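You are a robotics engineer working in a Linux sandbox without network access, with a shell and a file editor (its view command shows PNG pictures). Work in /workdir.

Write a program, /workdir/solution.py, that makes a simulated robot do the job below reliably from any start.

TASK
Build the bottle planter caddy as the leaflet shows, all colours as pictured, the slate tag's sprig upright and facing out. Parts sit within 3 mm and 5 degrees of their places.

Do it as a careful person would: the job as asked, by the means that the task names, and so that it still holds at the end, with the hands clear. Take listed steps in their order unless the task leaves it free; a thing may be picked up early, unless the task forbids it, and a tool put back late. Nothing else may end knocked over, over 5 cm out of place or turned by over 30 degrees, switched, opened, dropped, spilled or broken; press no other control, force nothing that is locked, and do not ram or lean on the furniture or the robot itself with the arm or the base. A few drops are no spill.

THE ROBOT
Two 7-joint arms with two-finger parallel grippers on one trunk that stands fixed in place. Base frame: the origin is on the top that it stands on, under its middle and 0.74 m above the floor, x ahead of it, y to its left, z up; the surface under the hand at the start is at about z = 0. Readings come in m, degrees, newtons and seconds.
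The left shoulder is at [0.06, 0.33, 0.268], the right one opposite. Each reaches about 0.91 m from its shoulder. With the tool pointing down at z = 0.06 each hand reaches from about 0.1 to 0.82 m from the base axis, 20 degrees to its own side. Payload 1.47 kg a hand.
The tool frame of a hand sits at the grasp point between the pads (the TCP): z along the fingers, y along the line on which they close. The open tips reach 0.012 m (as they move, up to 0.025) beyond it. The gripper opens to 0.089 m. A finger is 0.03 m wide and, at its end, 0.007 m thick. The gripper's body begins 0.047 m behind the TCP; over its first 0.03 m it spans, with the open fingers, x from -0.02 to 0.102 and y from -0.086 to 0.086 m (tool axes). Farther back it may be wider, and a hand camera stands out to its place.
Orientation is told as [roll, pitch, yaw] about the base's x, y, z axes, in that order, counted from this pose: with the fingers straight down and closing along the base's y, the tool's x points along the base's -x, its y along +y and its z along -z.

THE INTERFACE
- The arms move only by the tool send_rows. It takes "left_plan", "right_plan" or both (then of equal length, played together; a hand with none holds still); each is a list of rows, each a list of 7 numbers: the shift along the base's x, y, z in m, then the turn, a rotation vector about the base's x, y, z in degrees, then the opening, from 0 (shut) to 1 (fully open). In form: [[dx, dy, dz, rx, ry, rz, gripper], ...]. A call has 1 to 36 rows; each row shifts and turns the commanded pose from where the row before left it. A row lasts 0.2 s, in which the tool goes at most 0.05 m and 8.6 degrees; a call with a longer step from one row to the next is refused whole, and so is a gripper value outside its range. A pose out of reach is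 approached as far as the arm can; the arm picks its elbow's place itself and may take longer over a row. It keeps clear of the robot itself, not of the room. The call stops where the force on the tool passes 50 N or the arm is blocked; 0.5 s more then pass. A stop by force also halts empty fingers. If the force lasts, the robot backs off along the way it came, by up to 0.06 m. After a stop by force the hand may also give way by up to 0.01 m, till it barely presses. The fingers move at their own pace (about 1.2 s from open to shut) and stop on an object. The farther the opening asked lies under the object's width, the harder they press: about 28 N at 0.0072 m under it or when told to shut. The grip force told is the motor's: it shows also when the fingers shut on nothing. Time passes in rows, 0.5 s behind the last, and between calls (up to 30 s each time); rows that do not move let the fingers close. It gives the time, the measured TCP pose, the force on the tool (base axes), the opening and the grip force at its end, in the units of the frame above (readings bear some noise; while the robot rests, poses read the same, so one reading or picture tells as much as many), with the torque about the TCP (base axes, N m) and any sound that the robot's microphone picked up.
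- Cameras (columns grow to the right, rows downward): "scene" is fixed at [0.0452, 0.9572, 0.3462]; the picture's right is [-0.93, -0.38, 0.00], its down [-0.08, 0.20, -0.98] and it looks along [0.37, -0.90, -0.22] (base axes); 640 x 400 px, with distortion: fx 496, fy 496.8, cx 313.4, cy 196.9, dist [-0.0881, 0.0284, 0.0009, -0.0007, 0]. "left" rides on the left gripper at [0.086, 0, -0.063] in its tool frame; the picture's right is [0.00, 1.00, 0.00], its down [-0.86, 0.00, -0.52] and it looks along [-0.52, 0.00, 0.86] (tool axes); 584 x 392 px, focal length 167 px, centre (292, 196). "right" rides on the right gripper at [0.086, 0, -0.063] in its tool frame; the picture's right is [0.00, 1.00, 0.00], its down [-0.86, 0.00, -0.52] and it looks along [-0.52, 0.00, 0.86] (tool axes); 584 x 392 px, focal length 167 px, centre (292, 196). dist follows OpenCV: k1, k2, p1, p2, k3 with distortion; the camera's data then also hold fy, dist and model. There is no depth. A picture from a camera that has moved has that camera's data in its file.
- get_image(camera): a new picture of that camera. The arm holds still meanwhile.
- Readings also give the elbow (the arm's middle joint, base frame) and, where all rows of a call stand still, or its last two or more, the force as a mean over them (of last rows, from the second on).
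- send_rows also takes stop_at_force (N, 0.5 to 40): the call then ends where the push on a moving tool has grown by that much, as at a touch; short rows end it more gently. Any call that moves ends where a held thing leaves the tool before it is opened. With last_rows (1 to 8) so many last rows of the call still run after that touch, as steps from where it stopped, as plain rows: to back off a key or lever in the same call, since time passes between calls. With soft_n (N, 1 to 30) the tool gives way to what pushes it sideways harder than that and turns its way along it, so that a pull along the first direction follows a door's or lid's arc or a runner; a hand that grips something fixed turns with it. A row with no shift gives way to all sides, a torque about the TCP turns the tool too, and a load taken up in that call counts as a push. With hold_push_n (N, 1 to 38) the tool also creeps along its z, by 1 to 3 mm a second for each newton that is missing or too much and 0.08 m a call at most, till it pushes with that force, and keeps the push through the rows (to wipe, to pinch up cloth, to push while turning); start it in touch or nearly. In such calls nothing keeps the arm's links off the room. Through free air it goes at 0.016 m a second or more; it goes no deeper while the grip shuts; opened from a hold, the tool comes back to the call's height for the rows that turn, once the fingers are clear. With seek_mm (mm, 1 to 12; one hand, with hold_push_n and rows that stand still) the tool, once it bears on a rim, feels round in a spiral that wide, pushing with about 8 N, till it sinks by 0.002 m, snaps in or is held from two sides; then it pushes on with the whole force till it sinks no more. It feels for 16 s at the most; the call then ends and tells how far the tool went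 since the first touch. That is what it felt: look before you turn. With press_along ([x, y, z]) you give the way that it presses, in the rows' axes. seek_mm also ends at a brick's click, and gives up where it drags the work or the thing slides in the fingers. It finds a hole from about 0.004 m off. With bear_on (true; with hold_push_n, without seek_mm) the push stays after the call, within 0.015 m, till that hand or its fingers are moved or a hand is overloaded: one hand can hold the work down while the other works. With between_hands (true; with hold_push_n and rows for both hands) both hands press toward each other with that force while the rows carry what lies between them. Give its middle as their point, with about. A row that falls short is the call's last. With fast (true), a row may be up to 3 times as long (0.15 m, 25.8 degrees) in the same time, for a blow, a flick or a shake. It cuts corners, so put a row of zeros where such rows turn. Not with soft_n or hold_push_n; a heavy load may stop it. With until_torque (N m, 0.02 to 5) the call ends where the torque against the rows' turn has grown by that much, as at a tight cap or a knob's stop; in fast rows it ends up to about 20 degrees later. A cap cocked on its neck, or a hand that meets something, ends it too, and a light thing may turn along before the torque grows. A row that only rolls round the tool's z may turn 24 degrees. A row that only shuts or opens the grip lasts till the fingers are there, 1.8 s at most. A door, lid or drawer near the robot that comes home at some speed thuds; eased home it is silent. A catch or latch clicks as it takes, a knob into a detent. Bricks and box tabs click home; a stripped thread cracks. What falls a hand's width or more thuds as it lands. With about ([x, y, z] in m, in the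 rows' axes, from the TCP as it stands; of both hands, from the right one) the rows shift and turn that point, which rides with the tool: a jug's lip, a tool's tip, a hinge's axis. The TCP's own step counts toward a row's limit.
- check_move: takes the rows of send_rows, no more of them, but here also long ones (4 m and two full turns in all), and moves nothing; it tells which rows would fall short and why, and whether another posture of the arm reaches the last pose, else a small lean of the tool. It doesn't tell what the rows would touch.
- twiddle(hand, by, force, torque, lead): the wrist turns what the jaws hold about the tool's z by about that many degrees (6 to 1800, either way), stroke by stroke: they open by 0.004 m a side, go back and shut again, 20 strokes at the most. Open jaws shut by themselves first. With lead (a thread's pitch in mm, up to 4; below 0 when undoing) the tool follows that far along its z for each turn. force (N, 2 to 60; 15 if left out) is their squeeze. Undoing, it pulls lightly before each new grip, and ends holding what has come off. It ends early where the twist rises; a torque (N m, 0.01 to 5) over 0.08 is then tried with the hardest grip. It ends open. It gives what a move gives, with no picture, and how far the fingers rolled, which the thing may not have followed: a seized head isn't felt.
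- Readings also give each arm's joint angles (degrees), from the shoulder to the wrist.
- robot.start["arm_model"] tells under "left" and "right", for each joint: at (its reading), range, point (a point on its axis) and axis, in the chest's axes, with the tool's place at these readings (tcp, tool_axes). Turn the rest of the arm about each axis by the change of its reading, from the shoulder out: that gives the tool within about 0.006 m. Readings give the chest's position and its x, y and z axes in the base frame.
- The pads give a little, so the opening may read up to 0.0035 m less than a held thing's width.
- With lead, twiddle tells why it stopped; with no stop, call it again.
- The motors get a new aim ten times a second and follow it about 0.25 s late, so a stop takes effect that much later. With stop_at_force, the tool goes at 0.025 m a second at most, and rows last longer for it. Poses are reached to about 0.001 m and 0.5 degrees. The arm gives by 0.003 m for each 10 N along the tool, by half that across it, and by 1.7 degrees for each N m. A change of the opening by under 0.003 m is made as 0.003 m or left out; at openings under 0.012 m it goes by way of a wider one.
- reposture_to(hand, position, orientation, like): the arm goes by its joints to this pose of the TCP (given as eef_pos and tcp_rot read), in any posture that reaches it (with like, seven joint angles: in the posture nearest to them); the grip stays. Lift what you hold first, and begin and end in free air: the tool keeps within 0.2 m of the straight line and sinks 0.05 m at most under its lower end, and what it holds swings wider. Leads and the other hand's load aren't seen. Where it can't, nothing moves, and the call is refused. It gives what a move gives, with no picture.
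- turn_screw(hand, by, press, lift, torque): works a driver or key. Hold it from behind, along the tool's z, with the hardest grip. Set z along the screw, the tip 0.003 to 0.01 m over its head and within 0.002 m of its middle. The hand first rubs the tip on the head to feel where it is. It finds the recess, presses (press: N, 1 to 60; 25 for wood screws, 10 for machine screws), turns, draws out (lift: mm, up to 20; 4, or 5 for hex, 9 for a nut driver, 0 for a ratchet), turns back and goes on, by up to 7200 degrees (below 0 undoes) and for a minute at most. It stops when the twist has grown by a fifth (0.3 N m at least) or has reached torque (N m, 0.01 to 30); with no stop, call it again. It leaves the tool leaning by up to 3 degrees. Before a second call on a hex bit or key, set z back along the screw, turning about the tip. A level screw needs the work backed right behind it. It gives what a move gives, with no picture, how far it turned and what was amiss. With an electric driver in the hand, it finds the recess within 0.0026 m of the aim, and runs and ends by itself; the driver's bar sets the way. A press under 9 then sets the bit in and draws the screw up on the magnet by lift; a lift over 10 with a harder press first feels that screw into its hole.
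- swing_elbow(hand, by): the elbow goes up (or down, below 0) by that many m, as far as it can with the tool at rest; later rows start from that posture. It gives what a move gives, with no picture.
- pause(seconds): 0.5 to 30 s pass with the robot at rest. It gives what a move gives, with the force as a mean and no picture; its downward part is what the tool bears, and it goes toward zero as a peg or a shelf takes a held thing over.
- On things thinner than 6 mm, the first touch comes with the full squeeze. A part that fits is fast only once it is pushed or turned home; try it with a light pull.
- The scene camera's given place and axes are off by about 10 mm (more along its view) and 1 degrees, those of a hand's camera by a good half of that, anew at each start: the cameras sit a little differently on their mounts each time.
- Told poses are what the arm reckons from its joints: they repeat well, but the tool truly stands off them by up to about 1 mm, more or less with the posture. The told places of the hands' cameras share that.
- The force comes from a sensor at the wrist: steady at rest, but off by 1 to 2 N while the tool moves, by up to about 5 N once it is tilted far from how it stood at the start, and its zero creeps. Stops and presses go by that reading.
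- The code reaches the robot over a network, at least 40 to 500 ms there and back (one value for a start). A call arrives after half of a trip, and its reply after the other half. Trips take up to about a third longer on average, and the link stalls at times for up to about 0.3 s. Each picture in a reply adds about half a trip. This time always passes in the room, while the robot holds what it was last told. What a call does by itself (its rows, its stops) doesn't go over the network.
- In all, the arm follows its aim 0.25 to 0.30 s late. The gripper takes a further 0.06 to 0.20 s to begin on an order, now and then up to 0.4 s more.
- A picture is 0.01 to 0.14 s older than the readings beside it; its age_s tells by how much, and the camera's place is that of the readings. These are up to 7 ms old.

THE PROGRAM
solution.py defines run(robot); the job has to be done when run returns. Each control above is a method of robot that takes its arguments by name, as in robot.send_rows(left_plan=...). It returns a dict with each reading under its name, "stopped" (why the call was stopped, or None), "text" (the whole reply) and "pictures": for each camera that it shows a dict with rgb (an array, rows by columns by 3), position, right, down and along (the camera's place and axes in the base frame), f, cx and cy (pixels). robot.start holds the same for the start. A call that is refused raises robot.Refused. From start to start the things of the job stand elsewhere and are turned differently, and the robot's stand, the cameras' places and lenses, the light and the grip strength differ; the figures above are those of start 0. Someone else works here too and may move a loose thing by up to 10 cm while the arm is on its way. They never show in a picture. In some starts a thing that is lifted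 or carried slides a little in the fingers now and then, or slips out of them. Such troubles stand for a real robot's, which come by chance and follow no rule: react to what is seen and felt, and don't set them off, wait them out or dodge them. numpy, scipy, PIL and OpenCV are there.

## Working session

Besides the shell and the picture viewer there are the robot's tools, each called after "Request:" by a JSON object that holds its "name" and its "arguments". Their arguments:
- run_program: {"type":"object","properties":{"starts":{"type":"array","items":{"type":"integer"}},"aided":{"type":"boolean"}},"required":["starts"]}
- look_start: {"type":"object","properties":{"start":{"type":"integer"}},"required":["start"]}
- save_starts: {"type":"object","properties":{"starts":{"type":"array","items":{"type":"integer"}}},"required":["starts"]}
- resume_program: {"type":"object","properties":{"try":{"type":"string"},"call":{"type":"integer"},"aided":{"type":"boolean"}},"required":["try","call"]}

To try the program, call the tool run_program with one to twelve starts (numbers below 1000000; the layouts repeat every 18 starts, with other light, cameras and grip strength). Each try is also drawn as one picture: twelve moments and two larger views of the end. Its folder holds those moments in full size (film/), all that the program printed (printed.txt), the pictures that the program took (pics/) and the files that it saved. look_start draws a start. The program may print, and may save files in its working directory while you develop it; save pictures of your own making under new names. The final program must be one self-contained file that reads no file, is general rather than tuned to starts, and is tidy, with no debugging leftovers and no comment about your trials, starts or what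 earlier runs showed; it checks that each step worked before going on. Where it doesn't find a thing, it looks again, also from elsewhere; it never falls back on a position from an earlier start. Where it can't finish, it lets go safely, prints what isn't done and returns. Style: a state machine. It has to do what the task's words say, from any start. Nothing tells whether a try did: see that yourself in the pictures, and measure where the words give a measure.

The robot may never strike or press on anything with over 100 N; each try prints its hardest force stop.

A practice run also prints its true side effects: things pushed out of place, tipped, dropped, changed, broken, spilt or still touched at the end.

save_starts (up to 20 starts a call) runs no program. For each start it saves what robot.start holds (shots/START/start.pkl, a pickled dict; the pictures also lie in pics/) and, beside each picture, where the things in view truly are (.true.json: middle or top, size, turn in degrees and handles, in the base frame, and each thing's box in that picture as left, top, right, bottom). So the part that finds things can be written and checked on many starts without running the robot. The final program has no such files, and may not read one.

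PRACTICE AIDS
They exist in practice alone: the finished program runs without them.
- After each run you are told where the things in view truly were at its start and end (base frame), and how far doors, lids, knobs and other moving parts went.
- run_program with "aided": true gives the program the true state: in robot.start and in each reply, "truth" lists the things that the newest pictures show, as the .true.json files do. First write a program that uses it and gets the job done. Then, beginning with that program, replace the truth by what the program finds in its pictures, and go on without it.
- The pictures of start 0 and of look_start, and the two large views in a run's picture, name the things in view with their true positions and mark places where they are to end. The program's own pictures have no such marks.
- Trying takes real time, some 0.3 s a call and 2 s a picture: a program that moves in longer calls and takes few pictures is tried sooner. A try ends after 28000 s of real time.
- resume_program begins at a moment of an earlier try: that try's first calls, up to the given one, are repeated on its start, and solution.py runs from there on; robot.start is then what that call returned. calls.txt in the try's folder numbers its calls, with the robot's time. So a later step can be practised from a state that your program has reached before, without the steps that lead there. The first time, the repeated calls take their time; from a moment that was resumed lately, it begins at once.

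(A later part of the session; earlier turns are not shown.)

```bash
cd /workdir/dev; cat p7_job.py debug.py build.py
```

```text
# -------------------------------------------------------------------------------- the job

SURVEY_HEIGHT = 0.35
SURVEY_ARCS = {'left': ((0.27, -60, 100, 7), (0.52, 90, -50, 11)), 'right': ((0.27, -40, 70, 6), (0.52, 60, -15, 7))}
PECKS = np.array([(0, 0), (1, 0), (-1, 0), (0, 1), (0, -1), (1, 1), (-1, -1), (1, -1), (-1, 1),
                  (2, 0), (-2, 0), (0, 2), (0, -2)]) * 1.1 * MM
MOST_TRIES = 8


def lifted(frame, height):
    return shift(0, 0, height) @ frame


def misfit(part, frame, goal):
    """By how many metres and degrees a pose of the part misses its goal."""
    twins = goal @ part.kind.twins
    distance = np.linalg.norm(np.subtract(*apply(np.array([frame, goal]), part.shape.middle[None])))
    if part.kind.round:
        return distance, angle_between(frame[:3, 2], goal[:3, 2])
    return distance, min(np.degrees(np.linalg.norm(difference(frame, twin)[3:])) for twin in twins)


class Job:
    """The state machine.  Each state is a method that returns the next state, or None at the end."""

    def __init__(self, robot):
        self.robot = robot
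        self.arms = [Arm(robot, 'left'), Arm(robot, 'right')]
        self.parts = leaflet_parts()
        self.base = self.part = self.parts[0]
        self.scene = Scene(self.parts, [arm.shoulder[:2] for arm in self.arms])
        self.transfer = None
        self.held = None
        self.waypoint = None
        self.troubles = 0

    def run(self):
        state = self.survey
        while state:
            try:
                state = state()
            except (Trouble, self.robot.Refused) as trouble:
                print(f'{self.part.name}: {trouble}')
                self.troubles += 1
                state = self.recover if self.troubles < 30 else None
        missing = [part.name for part in self.parts if not part.seated]
        print(f'Not done: {", ".join(missing)}.' if missing else 'The caddy is built.')

    # States

    def survey(self):
        """Looks over the whole bench, calibrates the cameras, and finds the parts and the obstacles."""
        for arm in self.arms:
            arm.move([lifted(arm.pose, max(SURVEY_HEIGHT - arm.pose[2, 3], MM))])
        self.park(self.arms[1])
        views = self.look_over_bench()
        for arm in self.arms:
            own = [view for view in views if view.camera is arm.camera]
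            balance_colour(arm.camera, own)
            calibrate_on_features(arm.camera, own)
        locate([self.base], views, Area(*BENCH), [])
        if self.base.pose is None:
            raise Trouble('not found')
        self.calibrate_on_base(best_views(views, self.base.middle(), 16))
        locate(self.parts[1:], views, Area(*BENCH), [self.base])
        self.scene.map_the_rest(views)
        return self.lay_base

    def lay_base(self):
        """Looks at the base from near by, and has it moved if it lies where the job can't be done."""
        for arm in self.arms[:]:
            if np.linalg.norm(self.base.middle() - arm.shoulder) < 0.7:
                self.calibrate_on_base(self.look_round(arm, self.base.middle(), 0.14, (45, 135, 225, 315)))
        self.waypoint = better_place_for_base(self.scene, self.arms, self.parts)
        self.base.seated = self.waypoint is None
        return self.choose

    def choose(self):
        """Takes the next of the leaflet's steps."""
        left = [part for part in self.parts if not part.seated]
        if not left:
            return self.finish
        self.part = left[0]
        if self.part.tries >= MOST_TRIES:
            return self.finish
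        return self.search if self.base.pose is None or self.part.pose is None else self.plan

    def search(self):
        """Looks for the base or the part: round where it was, from farther off, then over the whole bench."""
        part = self.base if self.base.pose is None else self.part
        views = []
        for reach in (0.2, 0.4) if part.last_seen is not None else ():
            arm = self.arm if self.held is not None else self.nearest_arm(part.last_seen)
            views += self.look_round(arm, part.last_seen, reach * 0.5 + 0.13, (60, 180, 300) if reach < 0.3 else (240, 120))
            area = Area(part.last_seen[:2] - reach - part.shape.size, part.last_seen[:2] + reach + part.shape.size)
            locate([part], views, area, self.scene.known(*self.load))
            if part.pose is not None:
                break
        if part.pose is None and self.held is None:
            locate([part], self.look_over_bench(), Area(*BENCH), self.scene.known())
        if part.pose is None:
            self.part.tries += 3
            raise Trouble(f'the {part.name} is not to be found')
        self.follow_base()
        return self.choose if self.held is None else self.carry

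    def plan(self):
        """Chooses an arm and a grip with which the robot can fetch the part and set it down."""
        part = self.part
        if part.kind is TAG and not part.facing_known:
            part.pose = part.pose @ turn('z', 180 * (part.pose[0, 1] < 0))
        for _ in range(12):
            options = transfers(self.scene, self.arms, part, part.pose, self.goal())
            if not options:
                break
            self.transfer = option = options[0]
            self.use(option.arm)
            if self.arm.can_follow(self.rehearsal(option)):
                return self.approach
        part.tries += 2
        raise Trouble('no way to fetch it and set it down')

    def approach(self):
        """Hovers over the part and makes sure that it and its neighbours are still where they were."""
        part, arm = self.part, self.arm
        arm.opening = FULL_OPENING
        before = part.pose
        self.travel(self.hover(self.pick_pose()))
        view = arm.look()
        moved = self.notice_moves(view)
        if part.pose is None or moved or misfit(part, part.pose, before)[0] > 6 * MM:
            return self.choose
        if part.kind is TAG and not sprig_shows(part.pose, view):
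            part.pose, part.facing_known = part.pose @ turn('z', 180), True
            raise Trouble('its sprig is on the other face')
        return self.grip

    def grip(self):
        """Lowers the open fingers round the part, feeling for anything in the way, and shuts them."""
        part, arm, grip = self.part, self.arm, self.transfer.grip
        part.tries += 1
        pick = self.pick_pose()
        lead = shift(*0.03 * unit(UP - pick[2, 1] * pick[:3, 1])) @ pick
        arm.opening = grip.opening
        arm.move([lifted(lead, max(arm.pose[2, 3] - lead[2, 3] - 0.01, 0))], 5 * MM)
        if arm.send([lead, pick], 4 * MM, stop_at_force=5) and arm.pose[2, 3] > pick[2, 3] + 3 * MM:
            arm.refused.append(pick)
            raise Trouble('the fingers met something on their way down')
        arm.settle(pick, tolerance=0.6 * MM)
        arm.open_to(grip.width - 12 * MM)
        if not self.holding():
            raise Trouble(f'the fingers shut to {arm.width:.3f} m')
        self.held = inverse(arm.pose) @ part.pose @ self.transfer.taken
        self.held[1, 3] -= apply(self.held, part.shape.middle[None] * (1, 1, 0))[0, 1] * (part is not self.base)
        if part is self.base:
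            return self.slide_base
        self.rise()
        return self.carry

    def slide_base(self):
        arm, base = self.arm, self.base
        arm.move([self.waypoint @ inverse(self.held)], 4 * MM, stop_at_force=25)
        base.pose, self.waypoint = arm.pose @ self.held, None
        self.let_go()
        self.notice_moves(arm.look())
        base.seated = True
        return self.choose

    def carry(self):
        """Brings the part over its place, and looks at how it lies in the fingers and where the base is."""
        part, arm = self.part, self.arm
        for _ in range(8):
            places = self.goal() @ part.kind.twins @ inverse(self.held)
            costs = pose_costs(self.scene, arm, places, self.transfer.grip.width + RELEASE_PLAY, part)
            costs += np.abs(arm.stations(places)[:, 3] - arm.station[3]) / 500
            if np.isinf(costs.min()):
                break
            self.transfer.placed = part.kind.twins[costs.argmin()]
            over = self.hover(places[costs.argmin()], part.kind.depth)
            if arm.can_follow(self.way_to(over) + [[over, places[costs.argmin()]]]):
                self.travel(over)
                return self.seat if self.sight() else self.search if self.base.pose is None else self.carry
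        raise Trouble('no way to set it down as it is held')

    def seat(self):
        """Lowers the part into its place.  Where it lands on the rim, tries again a little to one side."""
        part, arm, depth = self.part, self.arm, self.part.kind.depth
        arm.move([lifted(self.place_pose(), arm.pose[2, 3] - self.place_pose()[2, 3] - 2 * MM)], 5 * MM)
        arm.move([lifted(self.place_pose(), depth + 8 * MM)], 5 * MM, stop_at_force=4)
        for peck in PECKS:
            if not self.sight():
                raise Trouble('the work has moved')
            place = shift(*self.base.pose[:3, :2] @ peck) @ self.place_pose()
            arm.settle(lifted(place, depth + 4 * MM), self.held)
            stopped = arm.send([lifted(place, -2 * MM)], 1.5 * MM, stop_at_force=4)
            if stopped and 2 * MM < arm.pose[2, 3] - place[2, 3] < depth - 2 * MM:
                arm.send([lifted(arm.pose, place[2, 3] - arm.pose[2, 3] - 2 * MM)], 1.5 * MM, stop_at_force=10)
            self.check_hold()
            if arm.pose[2, 3] - place[2, 3] < 2 * MM:
                return self.release
            arm.move([lifted(arm.pose, place[2, 3] + depth + 8 * MM - arm.pose[2, 3])], 5 * MM)
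        part.tries += 2
        raise Trouble('it does not go in')

    def release(self):
        """Lets go, draws back and checks that the part sits in its place."""
        part = self.part
        part.pose = self.goal() @ self.transfer.placed
        self.let_go()
        view = self.arm.look()
        frame, support = fit(part.shape, part.pose, [view], (3, 3, 2, 3, 3, 3), blockers=self.scene.known(part, self.base))
        print('  check', part.name, misfit(part, frame, part.pose), support)
        part.seated, self.waypoint = self.waypoint is None, None
        return self.choose

    def recover(self):
        """Draws the hand back after any trouble, and goes on with whatever it still holds."""
        if self.held is not None and self.part is not self.base and self.holding() and self.part.tries < MOST_TRIES:
            self.part.tries += 1
            self.rise()
            return self.carry
        if self.held is not None:
            self.part.pose = self.arm.pose @ self.held
            self.part.lose()
        self.let_go()
        return self.choose if self.base.merit else self.survey

    def finish(self):
        self.park(self.arm)

    # Helpers

    @property
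    def arm(self):
        """The arm at work.  The other one is parked."""
        return self.arms[0]

    @property
    def load(self):
        return () if self.held is None else (self.part,)

    def use(self, arm):
        if arm is not self.arm:
            self.park(self.arm)
            self.arms.reverse()

    def nearest_arm(self, point):
        return min(self.arms, key=lambda arm: np.linalg.norm(point - arm.shoulder) + 0.1 * (arm is not self.arm))

    def park(self, arm):
        for leg in route(self.scene, arm, arm.station, np.array([0.29, 80 * arm.side, 0.38, 180, 0, 0]), hand_skin(arm.opening)) or ():
            arm.move(leg)

    def skin(self):
        """Points on the hand and its load, in the tool frame."""
        if self.held is None:
            return hand_skin(FULL_OPENING)
        return np.vstack([hand_skin(self.transfer.grip.opening), apply(self.held, self.part.shape.skin)])

    def way_to(self, tool):
        legs = route(self.scene, self.arm, self.arm.station, self.arm.stations(tool[None])[0], self.skin(), *self.load)
        if legs is None:
            self.arm.refused.append(tool)
            raise Trouble('no clear way')
        return legs

    def travel(self, tool):
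        for leg in self.way_to(tool):
            self.arm.move(leg, 40 * MM if self.held is None else 30 * MM)
        self.check_hold()

    def hover(self, tool, least=0.0, skin=None):
        """The pose over this one at which the hand and its load are above all that stands near."""
        points = apply(tool, self.skin() if skin is None else skin)
        start = max(least + 15 * MM, TALLEST_LOOSE + 15 * MM - points[:, 2].min())
        for height in np.arange(start, 0.3, 5 * MM):
            if self.scene.gap(points + height * UP, *self.load).min() > 12 * MM and (
                    self.held is not None or points[:, 2].min() + height > self.part.top() + 25 * MM):
                break
        return self.arm.within_reach(lifted(tool, height)[None])[0]

    def rise(self):
        over = self.hover(self.arm.pose, self.part.kind.depth * (self.held is not None))
        self.arm.move([over], 10 * MM)
        self.check_hold()

    def let_go(self):
        arm = self.arm
        if self.transfer and arm.opening < self.transfer.grip.width:
            arm.open_to(self.transfer.grip.width + RELEASE_PLAY)
        self.held = None
        points = apply(arm.pose, hand_skin(arm.opening))
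        top = max(TALLEST_LOOSE, self.part.top() if self.part.pose is not None else 0)
        arm.move(arm.within_reach(lifted(arm.pose, max(top + 0.03 - points[:, 2].min(), 0.01))[None]), 10 * MM)
        arm.opening = FULL_OPENING

    def holding(self):
        return -6 * MM < self.arm.width - self.transfer.grip.width < 4 * MM

    def check_hold(self):
        if self.held is not None:
            self.part.pose = self.arm.pose @ self.held
            if not self.holding():
                raise Trouble('it has left the fingers')

    def goal(self):
        """Where the present part is to go."""
        if self.waypoint is not None:
            return self.waypoint
        if self.part.kind is HANDLE:
            left, right = (apply(part.pose, BOARD_SHOULDER * UP[None])[0] for part in self.parts if part.kind is BOARD)
            return shift(*(left + right) / 2) @ turn('z', np.degrees(np.arctan2(*(right - left)[1::-1])))
        return self.base.pose @ self.part.seat

    def pick_pose(self):
        return self.part.pose @ self.transfer.taken @ self.transfer.grip.tool

    def place_pose(self):
        return self.goal() @ self.transfer.placed @ inverse(self.held)

    def rehearsal(self, transfer):
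        """The legs of a whole transfer, roughly as they will be moved."""
        arm, pick = self.arm, self.pick_pose()
        place = self.goal() @ transfer.placed @ transfer.grip.tool
        over = self.hover(pick)
        start, end = arm.stations(np.array([over, place]))
        end[2] = max(start[2], end[2] + 0.04)
        across = arm.sweep(start, end)
        return self.way_to(over) + [[over, pick], [pick, over], across, [across[-1], place]]

    def look_over_bench(self):
        views = []
        for arm in self.arms[:]:
            self.use(arm)
            for radius, first, last, count in SURVEY_ARCS[arm.name]:
                way = 1 if last > first else -1
                for i, azimuth in enumerate(np.linspace(first, last, count)):
                    spin = 180 - 90 * way + (-30, 0, 30, 0)[i % 4]
                    self.travel(arm.poses([(radius, azimuth, SURVEY_HEIGHT, spin, -10 * way * (i % 2), 8 - 8 * (i % 3))])[0])
                    views.append(arm.look())
        return views

    def look_round(self, arm, point, height, spins):
        """Pictures from above a point, with the camera on different sides of it."""
        self.use(arm)
        radius, azimuth = arm.stations(shift(*point)[None] @ TOOL_DOWN)[0, :2]
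        views = []
        for spin in spins if arm.station[3] < 180 else spins[::-1]:
            tools = arm.within_reach(arm.poses([(max(radius, 0.24), azimuth, z, spin, 0, 0) for z in np.arange(height, 0.46, 0.02)]))
            points = apply(tools, self.skin())
            clear = (self.scene.gap(points, *self.load).min(1) > TRAVEL_GAP) & (points[..., 2].min(1) > TALLEST_LOOSE + 15 * MM)
            if clear.any():
                self.travel(tools[clear.argmax()])
                views.append(arm.look())
                views[-1].load = [copy.copy(part) for part in self.load]
        return views

    def calibrate_on_base(self, views):
        cameras = [arm.camera for arm in self.arms if any(view.camera is arm.camera for view in views)]
        self.base.pose = fit(BASE.shape, self.base.pose, views, (10, 10, 0.2, 0.05, 0.05, 5),
                             blockers=self.scene.known(self.base), cameras=cameras)[0]

    def follow_base(self):
        for part in self.parts[1:]:
            if part.seated and self.base.pose is not None:
                part.pose = self.base.pose @ part.seat

    def notice_moves(self, view):
        """Measures the loose parts near the hand anew.  Tells whether one of them has left its place."""
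        moved = False
        for part in self.scene.known(*self.load):
            own = part is self.part
            if own or not part.seated and np.linalg.norm(part.middle()[:2] - view.tool[:2, 3]) < 0.2:
                frame, merit = measure(part, part.pose, [view], self.scene.known(part, *self.load), reach=4)
                print('  seen', part.name, round(merit, 2), round(part.merit, 2), np.round(difference(part.pose, frame)[:3] * 1000, 1))
                if own and merit > 0.3 * part.merit:
                    part.pose = frame
                elif own:
                    part.lose()
                    moved = True
        return moved

    def sight(self):
        """Measures the part in the fingers and the base in one picture.  Tells whether all is as expected."""
        part, arm = self.part, self.arm
        view = arm.look()
        frame, support = fit(part.shape, arm.pose @ self.held, [view], (2, 0.4, 2, 0.3, 1.5, 0.3), 4 * MM, about=arm.pose)
        print('  held', part.name, round(support, 2), np.round(difference(self.held, inverse(arm.pose) @ frame) * ([1000] * 3 + [57.3] * 3), 1))
        self.held, part.pose = inverse(arm.pose) @ frame, frame
        view.load = [copy.copy(part)]
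        frame, support = fit(BASE.shape, self.base.pose, [view], (3, 3, 0.3, 0.05, 0.05, 1), 4 * MM, self.scene.known(self.base, part))
        print('  base', round(support, 2), np.round(difference(self.base.pose, frame) * ([1000] * 3 + [57.3] * 3), 1))
        if support < 0.35:
            self.base.lose()
            self.base.seated = True
            return False
        self.base.pose = frame
        self.follow_base()
        return True


def run(robot):
    Job(robot).run()


# ---- development hooks (not part of the final program)
import pickle, time
np.set_printoptions(precision=1, suppress=True, linewidth=200)
LOG = {'views': [], 'truth': {}, 'events': []}
_T0 = time.time()
_out = open('log.txt', 'w')
_print = print
def print(*a):
    _out.write(' '.join(map(str, a)) + '\n'); _out.flush()
    if not str(a[0]).startswith(' '): _print(*a)
class Spy:
    def __init__(s, robot):
        s.r, s.start, s.Refused, s.n, s.t, s.job = robot, robot.start, robot.Refused, 0, 0, None
    def __getattr__(s, name):
        def call(**k):
            r = getattr(s.r, name)(**k); s.n += 1; s.t = r.get('t', s.t)
            if name == 'send_rows':
                h = 'left' if 'left_plan' in k else 'right'; rows = np.array(k[h + '_plan'])
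                print('    #%d t%.0f %s n%d d%s r%s g%.0f %s-> p%s w%.1f F%s j%s %s' % (s.n, s.t, h[0], len(rows), rows[:, :3].sum(0) * 1e3, rows[:, 3:6].sum(0), rows[-1, 6] * 89,
                      'F%g ' % k['stop_at_force'] if 'stop_at_force' in k else '', np.array(r[h + '_eef_pos']) * 1e3, r[h + '_grip_width'] * 1e3, np.array(r[h + '_ft_force']), np.int32(r[h + '_joint angles']), r['stopped'] or ''))
                extra = [l for l in r['text'].split('\n') if 'reach' in l or 'sound' in l or 'heard' in l]
                if extra: print('    !!', extra)
            elif name == 'check_move':
                print('    #%d check %s' % (s.n, r['text'][:20] + re.sub(r'^[^(]*', '', r['text'])[:200]))
            elif name == 'get_image':
                s.truth = r.get('truth')
            else:
                print('    #%d %s %s %s' % (s.n, name, k, r['text'][-200:]))
            return r
        return call
_look = Arm.look
def look(self):
    v = _look(self); job = self.robot.job
    LOG['views'].append(dict(n=self.robot.n, hand=self.name, jpg=cv2.imencode('.png', v.rgb)[1], told=v.told, lens=v.lens, tool=v.tool, width=v.width, error=self.camera.error.copy(), cast=self.camera.cast,
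                             poses=[p.pose for p in job.parts], seated=[p.seated for p in job.parts], merits=[p.merit for p in job.parts], held=job.held, part=job.parts.index(job.part), state=job.now, truth=self.robot.truth))
    print('    #%d view %d' % (self.robot.n, len(LOG['views']) - 1))
    return v
Arm.look = look
def _wrap(name):
    f = getattr(Job, name)
    def g(self):
        self.now = name
        print(' [%s] %s t%.0f real%.0f' % (name, self.part.name, self.robot.t, time.time() - _T0))
        r = f(self)
        if name == 'plan' and self.transfer:
            t = self.transfer; print('  option', t.arm.name, round(t.cost, 1), 'open', t.grip.opening, t.arm.stations(np.array([self.pick_pose(), self.goal() @ t.placed @ t.grip.tool])).dot(np.diag([1e3, 1, 1e3, 1, 1, 1])).round().tolist())
        if name in ('survey', 'lay_base'):
            print('  cams', [difference(np.eye(4), a.camera.error) * ([1e3] * 3 + [57.3] * 3) for a in sorted(self.arms, key=lambda a: a.name)])
        if name == 'survey':
            LOG['gaps'] = np.float16(self.scene.gaps[:, :, :50])
            for p in self.parts: print('  found', p.name, None if p.pose is None else p.middle() * 1e3, round(p.merit, 2))
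        return r
    setattr(Job, name, g)
for _n in STATES: _wrap(_n)
def run(robot):
    spy = Spy(robot); job = spy.job = Job(spy); job.now = ''
    LOG['start'] = {k: v for k, v in robot.start.items() if k != 'pictures'}
    try:
        job.run()
    finally:
        print('sim', spy.t, 'real', round(time.time() - _T0), 'views', len(LOG['views']))
        pickle.dump(LOG, open('log.pkl', 'wb'))
import glob,sys,re,os
D=os.path.dirname(os.path.abspath(__file__))
s=''.join(open(f).read() for f in sorted(glob.glob(D+'/p[0-9]_*.py')))
if 'final' not in sys.argv:
    j=open(D+'/p7_job.py').read();j=j[j.index('# States'):j.index('# Helpers')]
    s+='\nSTATES = %r\n'%re.findall(r'def (\w+)\(self\)',j)+open(D+'/debug.py').read()
compile(s,'solution.py','exec');open(D+'/../solution.py','w').write(s);print(len(s.split('\n')),'lines')
```

```bash
cd /workdir; ls runs/011_start1 runs/011_start1/film; grep -v '^    #' runs/011_start1/log.txt | cut -c1-170 | head -220
```

```text
runs/011_start1:
calls.txt
film
film.png
log.pkl
log.txt
pics
printed.txt
solution.py

runs/011_start1/film:
00_0s.png
01_28s.png
02_50s.png
03_78s.png
04_130s.png
05_162s.png
06_217s.png
07_274s.png
08_346s.png
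09_435s.png
10_538s.png
11_649s.png
 [survey] base t0 real0
  cams [array([ 3.4,  4.1, 12.5, -0.2,  0.4,  0.2]), array([ 0.5, -2.1,  3. ,  0.3,  0.6,  0. ])]
  found base [293.7  26.9  16.7] 0.55
  found green cup [ 91.  148.7  34.5] 0.29
  found amber cup [186.8 107.   34.2] 0.18
  found blue cup [381.  213.4  35.4] 0.29
  found green neck [297.1 398.1  39.1] 0.42
  found amber neck [200.1 338.4  39.2] 0.53
  found blue neck [499.  343.7  38.2] 0.54
  found green succulent [ 345.  -182.2   31.6] 0.34
  found purple succulent [151.5 -15.9  31. ] 0.38
  found yellow succulent [ 180.1 -138.5   30.9] 0.37
  found slate tag [ 297.2 -298.1   38.2] 0.46
  found left end board [ 366.5 -300.6  115.5] 0.4
  found right end board [ 435.8 -300.5  116. ] 0.38
  found handle [412.4 -25.3  19.1] 0.49
 [lay_base] base t89 real105
  cams [array([ 3. ,  3.5, 12.1, -0.3,  0.5,  0.2]), array([ 1.4, -4.6,  3.6, -0. ,  0.5,  0. ])]
 [choose] base t162 real147
 [plan] green cup t162 real147
  option left 1.0 open 0.07 [[187.0, -79.0, 63.0, 40.0, -13.0, 16.0], [340.0, -43.0, 77.0, 42.0, -14.0, 15.0]]
 [approach] green cup t162 real150
  seen green cup 0.38 0.29 [ 0.8 -0.8 -0.2]
  seen amber cup 0.28 0.18 [ 0.5 -0.9 -0.2]
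  seen purple succulent 0.31 0.38 [-1.1 -1.2  0.3]
 [grip] green cup t167 real152
 [carry] green cup t179 real160
  held green cup 0.79 [-0.6  0.5 -0.3 -0.1 -0.1 -0. ]
  base 0.85 [ 0.1  0.  -0.2  0.  -0.  -0. ]
 [seat] green cup t181 real164
  held green cup 0.75 [ 0.4  0.1 -0.1 -0.1  0.2 -0. ]
  base 0.87 [ 0.  -0.2  0.2  0.  -0.   0. ]
 [release] green cup t192 real175
  check green cup (np.float64(0.001069366457105927), np.float64(0.8377208245934344)) 0.6112323
 [choose] green cup t195 real179
 [plan] amber cup t195 real179
  option left 0.3 open 0.07 [[257.0, -60.0, 63.0, 50.0, -0.0, 0.0], [388.0, -51.0, 78.0, 130.0, -0.0, 0.0]]
 [approach] amber cup t195 real182
  seen amber cup 0.29 0.18 [ 1.1 -0.7 -0.7]
  seen purple succulent 0.3 0.38 [-0.6 -0.7  0.5]
 [grip] amber cup t199 real184
 [carry] amber cup t208 real192
  held amber cup 0.62 [-0.5  0.2 -0.7 -0.1 -0.5 -0. ]
  base 0.83 [-0.3  0.  -0.1  0.   0.   0. ]
 [seat] amber cup t213 real197
  held amber cup 0.63 [-0.2 -0.1 -0.4  0.1 -0.1  0. ]
  base 0.88 [0.3 0.2 0.  0.  0.  0. ]
 [release] amber cup t224 real210
  check amber cup (np.float64(0.0008308144790618159), np.float64(0.2709266898906261)) 0.66110945
 [choose] amber cup t228 real212
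 [plan] blue cup t228 real212
  option left 0.1 open 0.07 [[341.0, -20.0, 64.0, 120.0, -0.0, -0.0], [444.0, -57.0, 78.0, 136.0, -0.0, 0.0]]
 [approach] blue cup t228 real215
  seen blue cup 0.35 0.29 [-0.4 -0.3 -0.8]
  seen blue neck -0.0 0.54 [0. 0. 0.]
 [grip] blue cup t232 real218
 [carry] blue cup t240 real224
  held blue cup 0.68 [-0.6  0.3  0.5 -0.1 -0.8 -0. ]
  base 0.81 [-0.1 -0.1 -0.   0.   0.  -0. ]
 [seat] blue cup t245 real230
  held blue cup 0.65 [ 0.4  0.  -0.3 -0.   0.2 -0. ]
  base 0.78 [ 0.1  0.   0.   0.   0.  -0. ]
 [release] blue cup t257 real242
  check blue cup (np.float64(0.0007749271081591065), np.float64(0.8386530268586739)) 0.64705366
 [choose] blue cup t260 real244
 [plan] green neck t260 real244
  option left 0.8 open 0.07 [[247.0, 16.0, 79.0, 124.0, -0.0, 0.0], [337.0, -44.0, 114.0, 123.0, -0.0, 0.0]]
 [approach] green neck t260 real247
  seen green neck 0.54 0.42 [0.3 0.2 0.2]
  seen amber neck 0.55 0.53 [-1.7 -0.4 -0.6]
 [grip] green neck t266 real250
 [carry] green neck t274 real256
  held green neck 0.71 [-0.1  0.2 -0.2  0.  -0.1  0. ]
  base 0.79 [-0.   0.1  0.   0.   0.  -0. ]
 [seat] green neck t278 real261
  held green neck 0.72 [ 0.1  0.3 -0.2 -0.  -0.   0. ]
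  base 0.79 [-0.2 -0.1 -0.   0.   0.   0. ]
 [release] green neck t293 real274
  check green neck (np.float64(0.0029361491504137967), np.float64(0.2281416108531131)) 0.93133545
 [choose] green neck t296 real276
 [plan] amber neck t296 real276
  option left 2.5 open 0.07 [[144.0, 3.0, 78.0, 167.0, 5.0, 20.0], [392.0, -52.0, 113.0, 161.0, 7.0, 19.0]]
 [approach] amber neck t296 real277
  seen amber neck 0.59 0.53 [0.4 0.  0.3]
 [grip] amber neck t302 real280
 [carry] amber neck t310 real285
  held amber neck 0.59 [-2.1 -0.2  0.4  0.1 -0.5 -0. ]
  base 0.77 [-0.2  0.2  0.1 -0.   0.   0. ]
 [seat] amber neck t315 real291
  held amber neck 0.56 [ 0.6 -0.3  0.1  0.1  0.1 -0. ]
  base 0.8 [ 0.1 -0.4  0.   0.   0.   0. ]
 [release] amber neck t330 real304
  check amber neck (np.float64(0.00289893815879394), np.float64(2.7589484464054768)) 0.6597572
 [choose] amber neck t333 real307
 [plan] blue neck t333 real307
  option left 0.6 open 0.07 [[440.0, 2.0, 78.0, 158.0, -0.0, 1.0], [444.0, -57.0, 114.0, 156.0, -0.0, 0.0]]
 [approach] blue neck t333 real308
  seen blue neck 0.56 0.54 [0.4 0.1 0.7]
 [grip] blue neck t339 real311
 [carry] blue neck t346 real315
  held blue neck 0.72 [-0.1  0.4 -0.  -0.2 -0.  -0. ]
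  base 0.78 [ 0.2  0.3 -0.   0.   0.   0. ]
 [seat] blue neck t352 real321
  held blue neck 0.74 [-0.3  0.3 -0.1 -0.2  0.  -0. ]
  base 0.79 [-0.2  0.2 -0.   0.   0.   0. ]
 [release] blue neck t367 real335
  check blue neck (np.float64(0.0030424447865679345), np.float64(1.7792563476988412)) 0.88034743
 [choose] blue neck t370 real338
 [plan] green succulent t370 real338
  option left 1.3 open 0.066 [[586.0, -61.0, 62.0, 131.0, 1.0, -0.0], [337.0, -44.0, 143.0, 133.0, -0.0, 0.0]]
 [approach] green succulent t370 real340
  seen green succulent 0.32 0.34 [-1.4 -1.2  0.1]
  seen yellow succulent 0.27 0.37 [-0.6 -0.3  0.2]
  seen slate tag 0.27 0.46 [-2.1 -2.  -0.1]
  seen left end board 0.2 0.4 [ 3.2 -0.9  0. ]
  seen right end board 0.15 0.38 [0.6 1.8 0. ]
  seen handle 0.54 0.49 [-0.   1.  -1.8]
 [grip] green succulent t374 real342
 [carry] green succulent t383 real346
  held green succulent 0.41 [ 0.3  0.3  0.7 -0.1 -0.5 -0. ]
  base 0.77 [ 0.2 -0.   0.   0.  -0.  -0.1]
 [seat] green succulent t387 real350
  held green succulent 0.48 [-0.1  0.1  1.  -0.  -0.4  0. ]
  base 0.76 [ 0.  -0.7 -0.1 -0.  -0.   0. ]
 [release] green succulent t399 real358
  check green succulent (np.float64(0.0), np.float64(0.0)) 0.0
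 [choose] green succulent t402 real361
 [plan] purple succulent t402 real361
  option left 1.3 open 0.066 [[358.0, -75.0, 61.0, 115.0, -0.0, -0.0], [388.0, -52.0, 143.0, 120.0, -0.0, 0.0]]
 [approach] purple succulent t402 real363
  seen purple succulent 0.32 0.38 [-0.6 -1.3  0. ]
  seen yellow succulent 0.24 0.37 [-0.4 -0.5  0.1]
 [grip] purple succulent t406 real365
 [carry] purple succulent t418 real372
  held purple succulent 0.45 [-0.4  0.2 -0.9 -0.1 -0.6 -0. ]
  base 0.76 [-0.1  0.5  0.1 -0.   0.   0. ]
 [seat] purple succulent t423 real377
  held purple succulent 0.44 [ 0.5  0.2 -0.5 -0.1 -0.  -0. ]
  base 0.78 [-0.1 -0.   0.  -0.   0.  -0. ]
 [release] purple succulent t435 real386
  check purple succulent (np.float64(0.0), np.float64(0.0)) 0.0
 [choose] purple succulent t438 real389
 [plan] yellow succulent t438 real389
  option left 2.3 open 0.066 [[484.0, -76.0, 61.0, 176.0, -1.0, -0.0], [444.0, -57.0, 143.0, 176.0, -0.0, 0.0]]
 [approach] yellow succulent t438 real393
  seen yellow succulent 0.27 0.37 [-0.7 -0.2  0.1]
  seen slate tag 0.0 0.46 [0. 0. 0.]
 [grip] yellow succulent t444 real395
 [carry] yellow succulent t452 real401
  held yellow succulent 0.42 [-0.1  0.1  0.3  0.  -0.5  0. ]
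  base 0.67 [ 0.  -0.2 -0.   0.   0.  -0. ]
 [seat] yellow succulent t456 real405
  held yellow succulent 0.42 [ 0.2 -0.1 -0.4  0.  -0.2 -0. ]
  base 0.66 [0.  0.1 0.  0.  0.  0. ]
 [release] yellow succulent t467 real417
  check yellow succulent (np.float64(0.0), np.float64(0.0)) 0.0
 [choose] yellow succulent t470 real420
 [plan] slate tag t470 real420
  option left 9.1 open 0.076 [[667.0, -70.0, 66.0, 71.0, 23.0, -8.0], [353.0, -59.0, 67.0, 58.0, 21.0, -13.0]]
 [approach] slate tag t470 real421
  seen slate tag 0.28 0.46 [-0.7 -1.3  0.4]
  seen left end board 0.64 0.4 [ 0.4  0.9 -0. ]
  seen right end board 0.0 0.38 [0. 0. 0.]
 [grip] slate tag t476 real426
 [carry] slate tag t486 real432
  held slate tag 0.6 [ 1.3 -0.1  1.7  0.1  0.9 -0. ]
  base 0.91 [ 0.3  0.2 -0.2  0.  -0.  -0.1]
 [seat] slate tag t492 real439
  held slate tag 0.89 [-0.4  0.   0.9 -0.  -0.9  0. ]
  base 0.89 [ 0.1 -0.   0.1  0.  -0.   0.1]
 [release] slate tag t504 real450
  check slate tag (np.float64(0.0021880240524776128), np.float64(5.274624632988735)) 0.68499005
 [choose] slate tag t507 real453
 [plan] left end board t507 real453
  option right 1.1 open 0.06 [[308.0, 5.0, 191.0, 175.0, 0.0, 0.0], [534.0, 64.0, 192.0, 205.0, 0.0, 0.0]]
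 [approach] left end board t519 real461
  seen left end board 0.63 0.4 [-2.1  1.3 -0.7]
  seen right end board 0.39 0.38 [ 2.4  0.5 -0. ]
 [grip] left end board t524 real464
 [carry] left end board t532 real469
  held left end board 0.77 [ 1.4 -0.2  1.8  0.1  1.  -0. ]
  base 0.8 [0.9 0.5 0.  0.  0.  0. ]
 [seat] left end board t539 real475
  held left end board 0.76 [ 0.   0.2 -0.  -0.   0.2 -0. ]
  base 0.74 [ 0.1 -0.1  0.   0.   0.   0. ]
 [release] left end board t548 real483
  check left end board (np.float64(0.0020753271273186956), np.float64(1.2416947898028452)) 0.784622
 [choose] left end board t552 real485
 [plan] right end board t552 real485
  option right 0.2 open 0.028 [[377.0, 4.0, 188.0, 263.0, -0.0, 0.0], [331.0, 45.0, 188.0, 314.0, 0.0, 0.0]]
 [approach] right end board t552 real486
  seen right end board 0.43 0.38 [2.4 1.4 0.1]
 [grip] right end board t556 real488
 [carry] right end board t569 real494
  held right end board 0.69 [-0.3 -0.8  0.2  0.1 -0.1 -0.1]
  base 0.81 [-0.6  0.6  0.   0.   0.   0.1]
 [seat] right end board t574 real499
  held right end board 0.68 [-0.9  0.4  1.8 -0.2  0.  -0. ]
  base 0.74 [-0.  -0.2  0.   0.   0.  -0.1]
 [release] right end board t585 real507
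  check right end board (np.float64(0.00242245884034008), np.float64(1.5323585917029292)) 0.66303015
 [choose] right end board t589 real509
 [plan] handle t589 real509
  option right 0.7 open 0.048 [[490.0, 44.0, 41.0, 223.0, -1.0, -1.0], [457.0, 59.0, 227.0, 210.0, 0.0, 0.0]]
 [approach] handle t589 real510
  seen handle 0.54 0.49 [ 0.7 -0.3  0.6]
 [grip] handle t595 real512
 [carry] handle t606 real518
  held handle 0.79 [-0.7  0.1  1.  -0.  -0.4 -0.1]
  base 0.0 [0. 0. 0. 0. 0. 0.]
 [search] handle t611 real521
handle: the base is not to be found
 [recover] handle t641 real545
 [carry] handle t644 real547
  held handle 0.75 [-0.4  0.1  0.2 -0.  -0.1 -0.1]
sim 649.1 real 550 views 95
```

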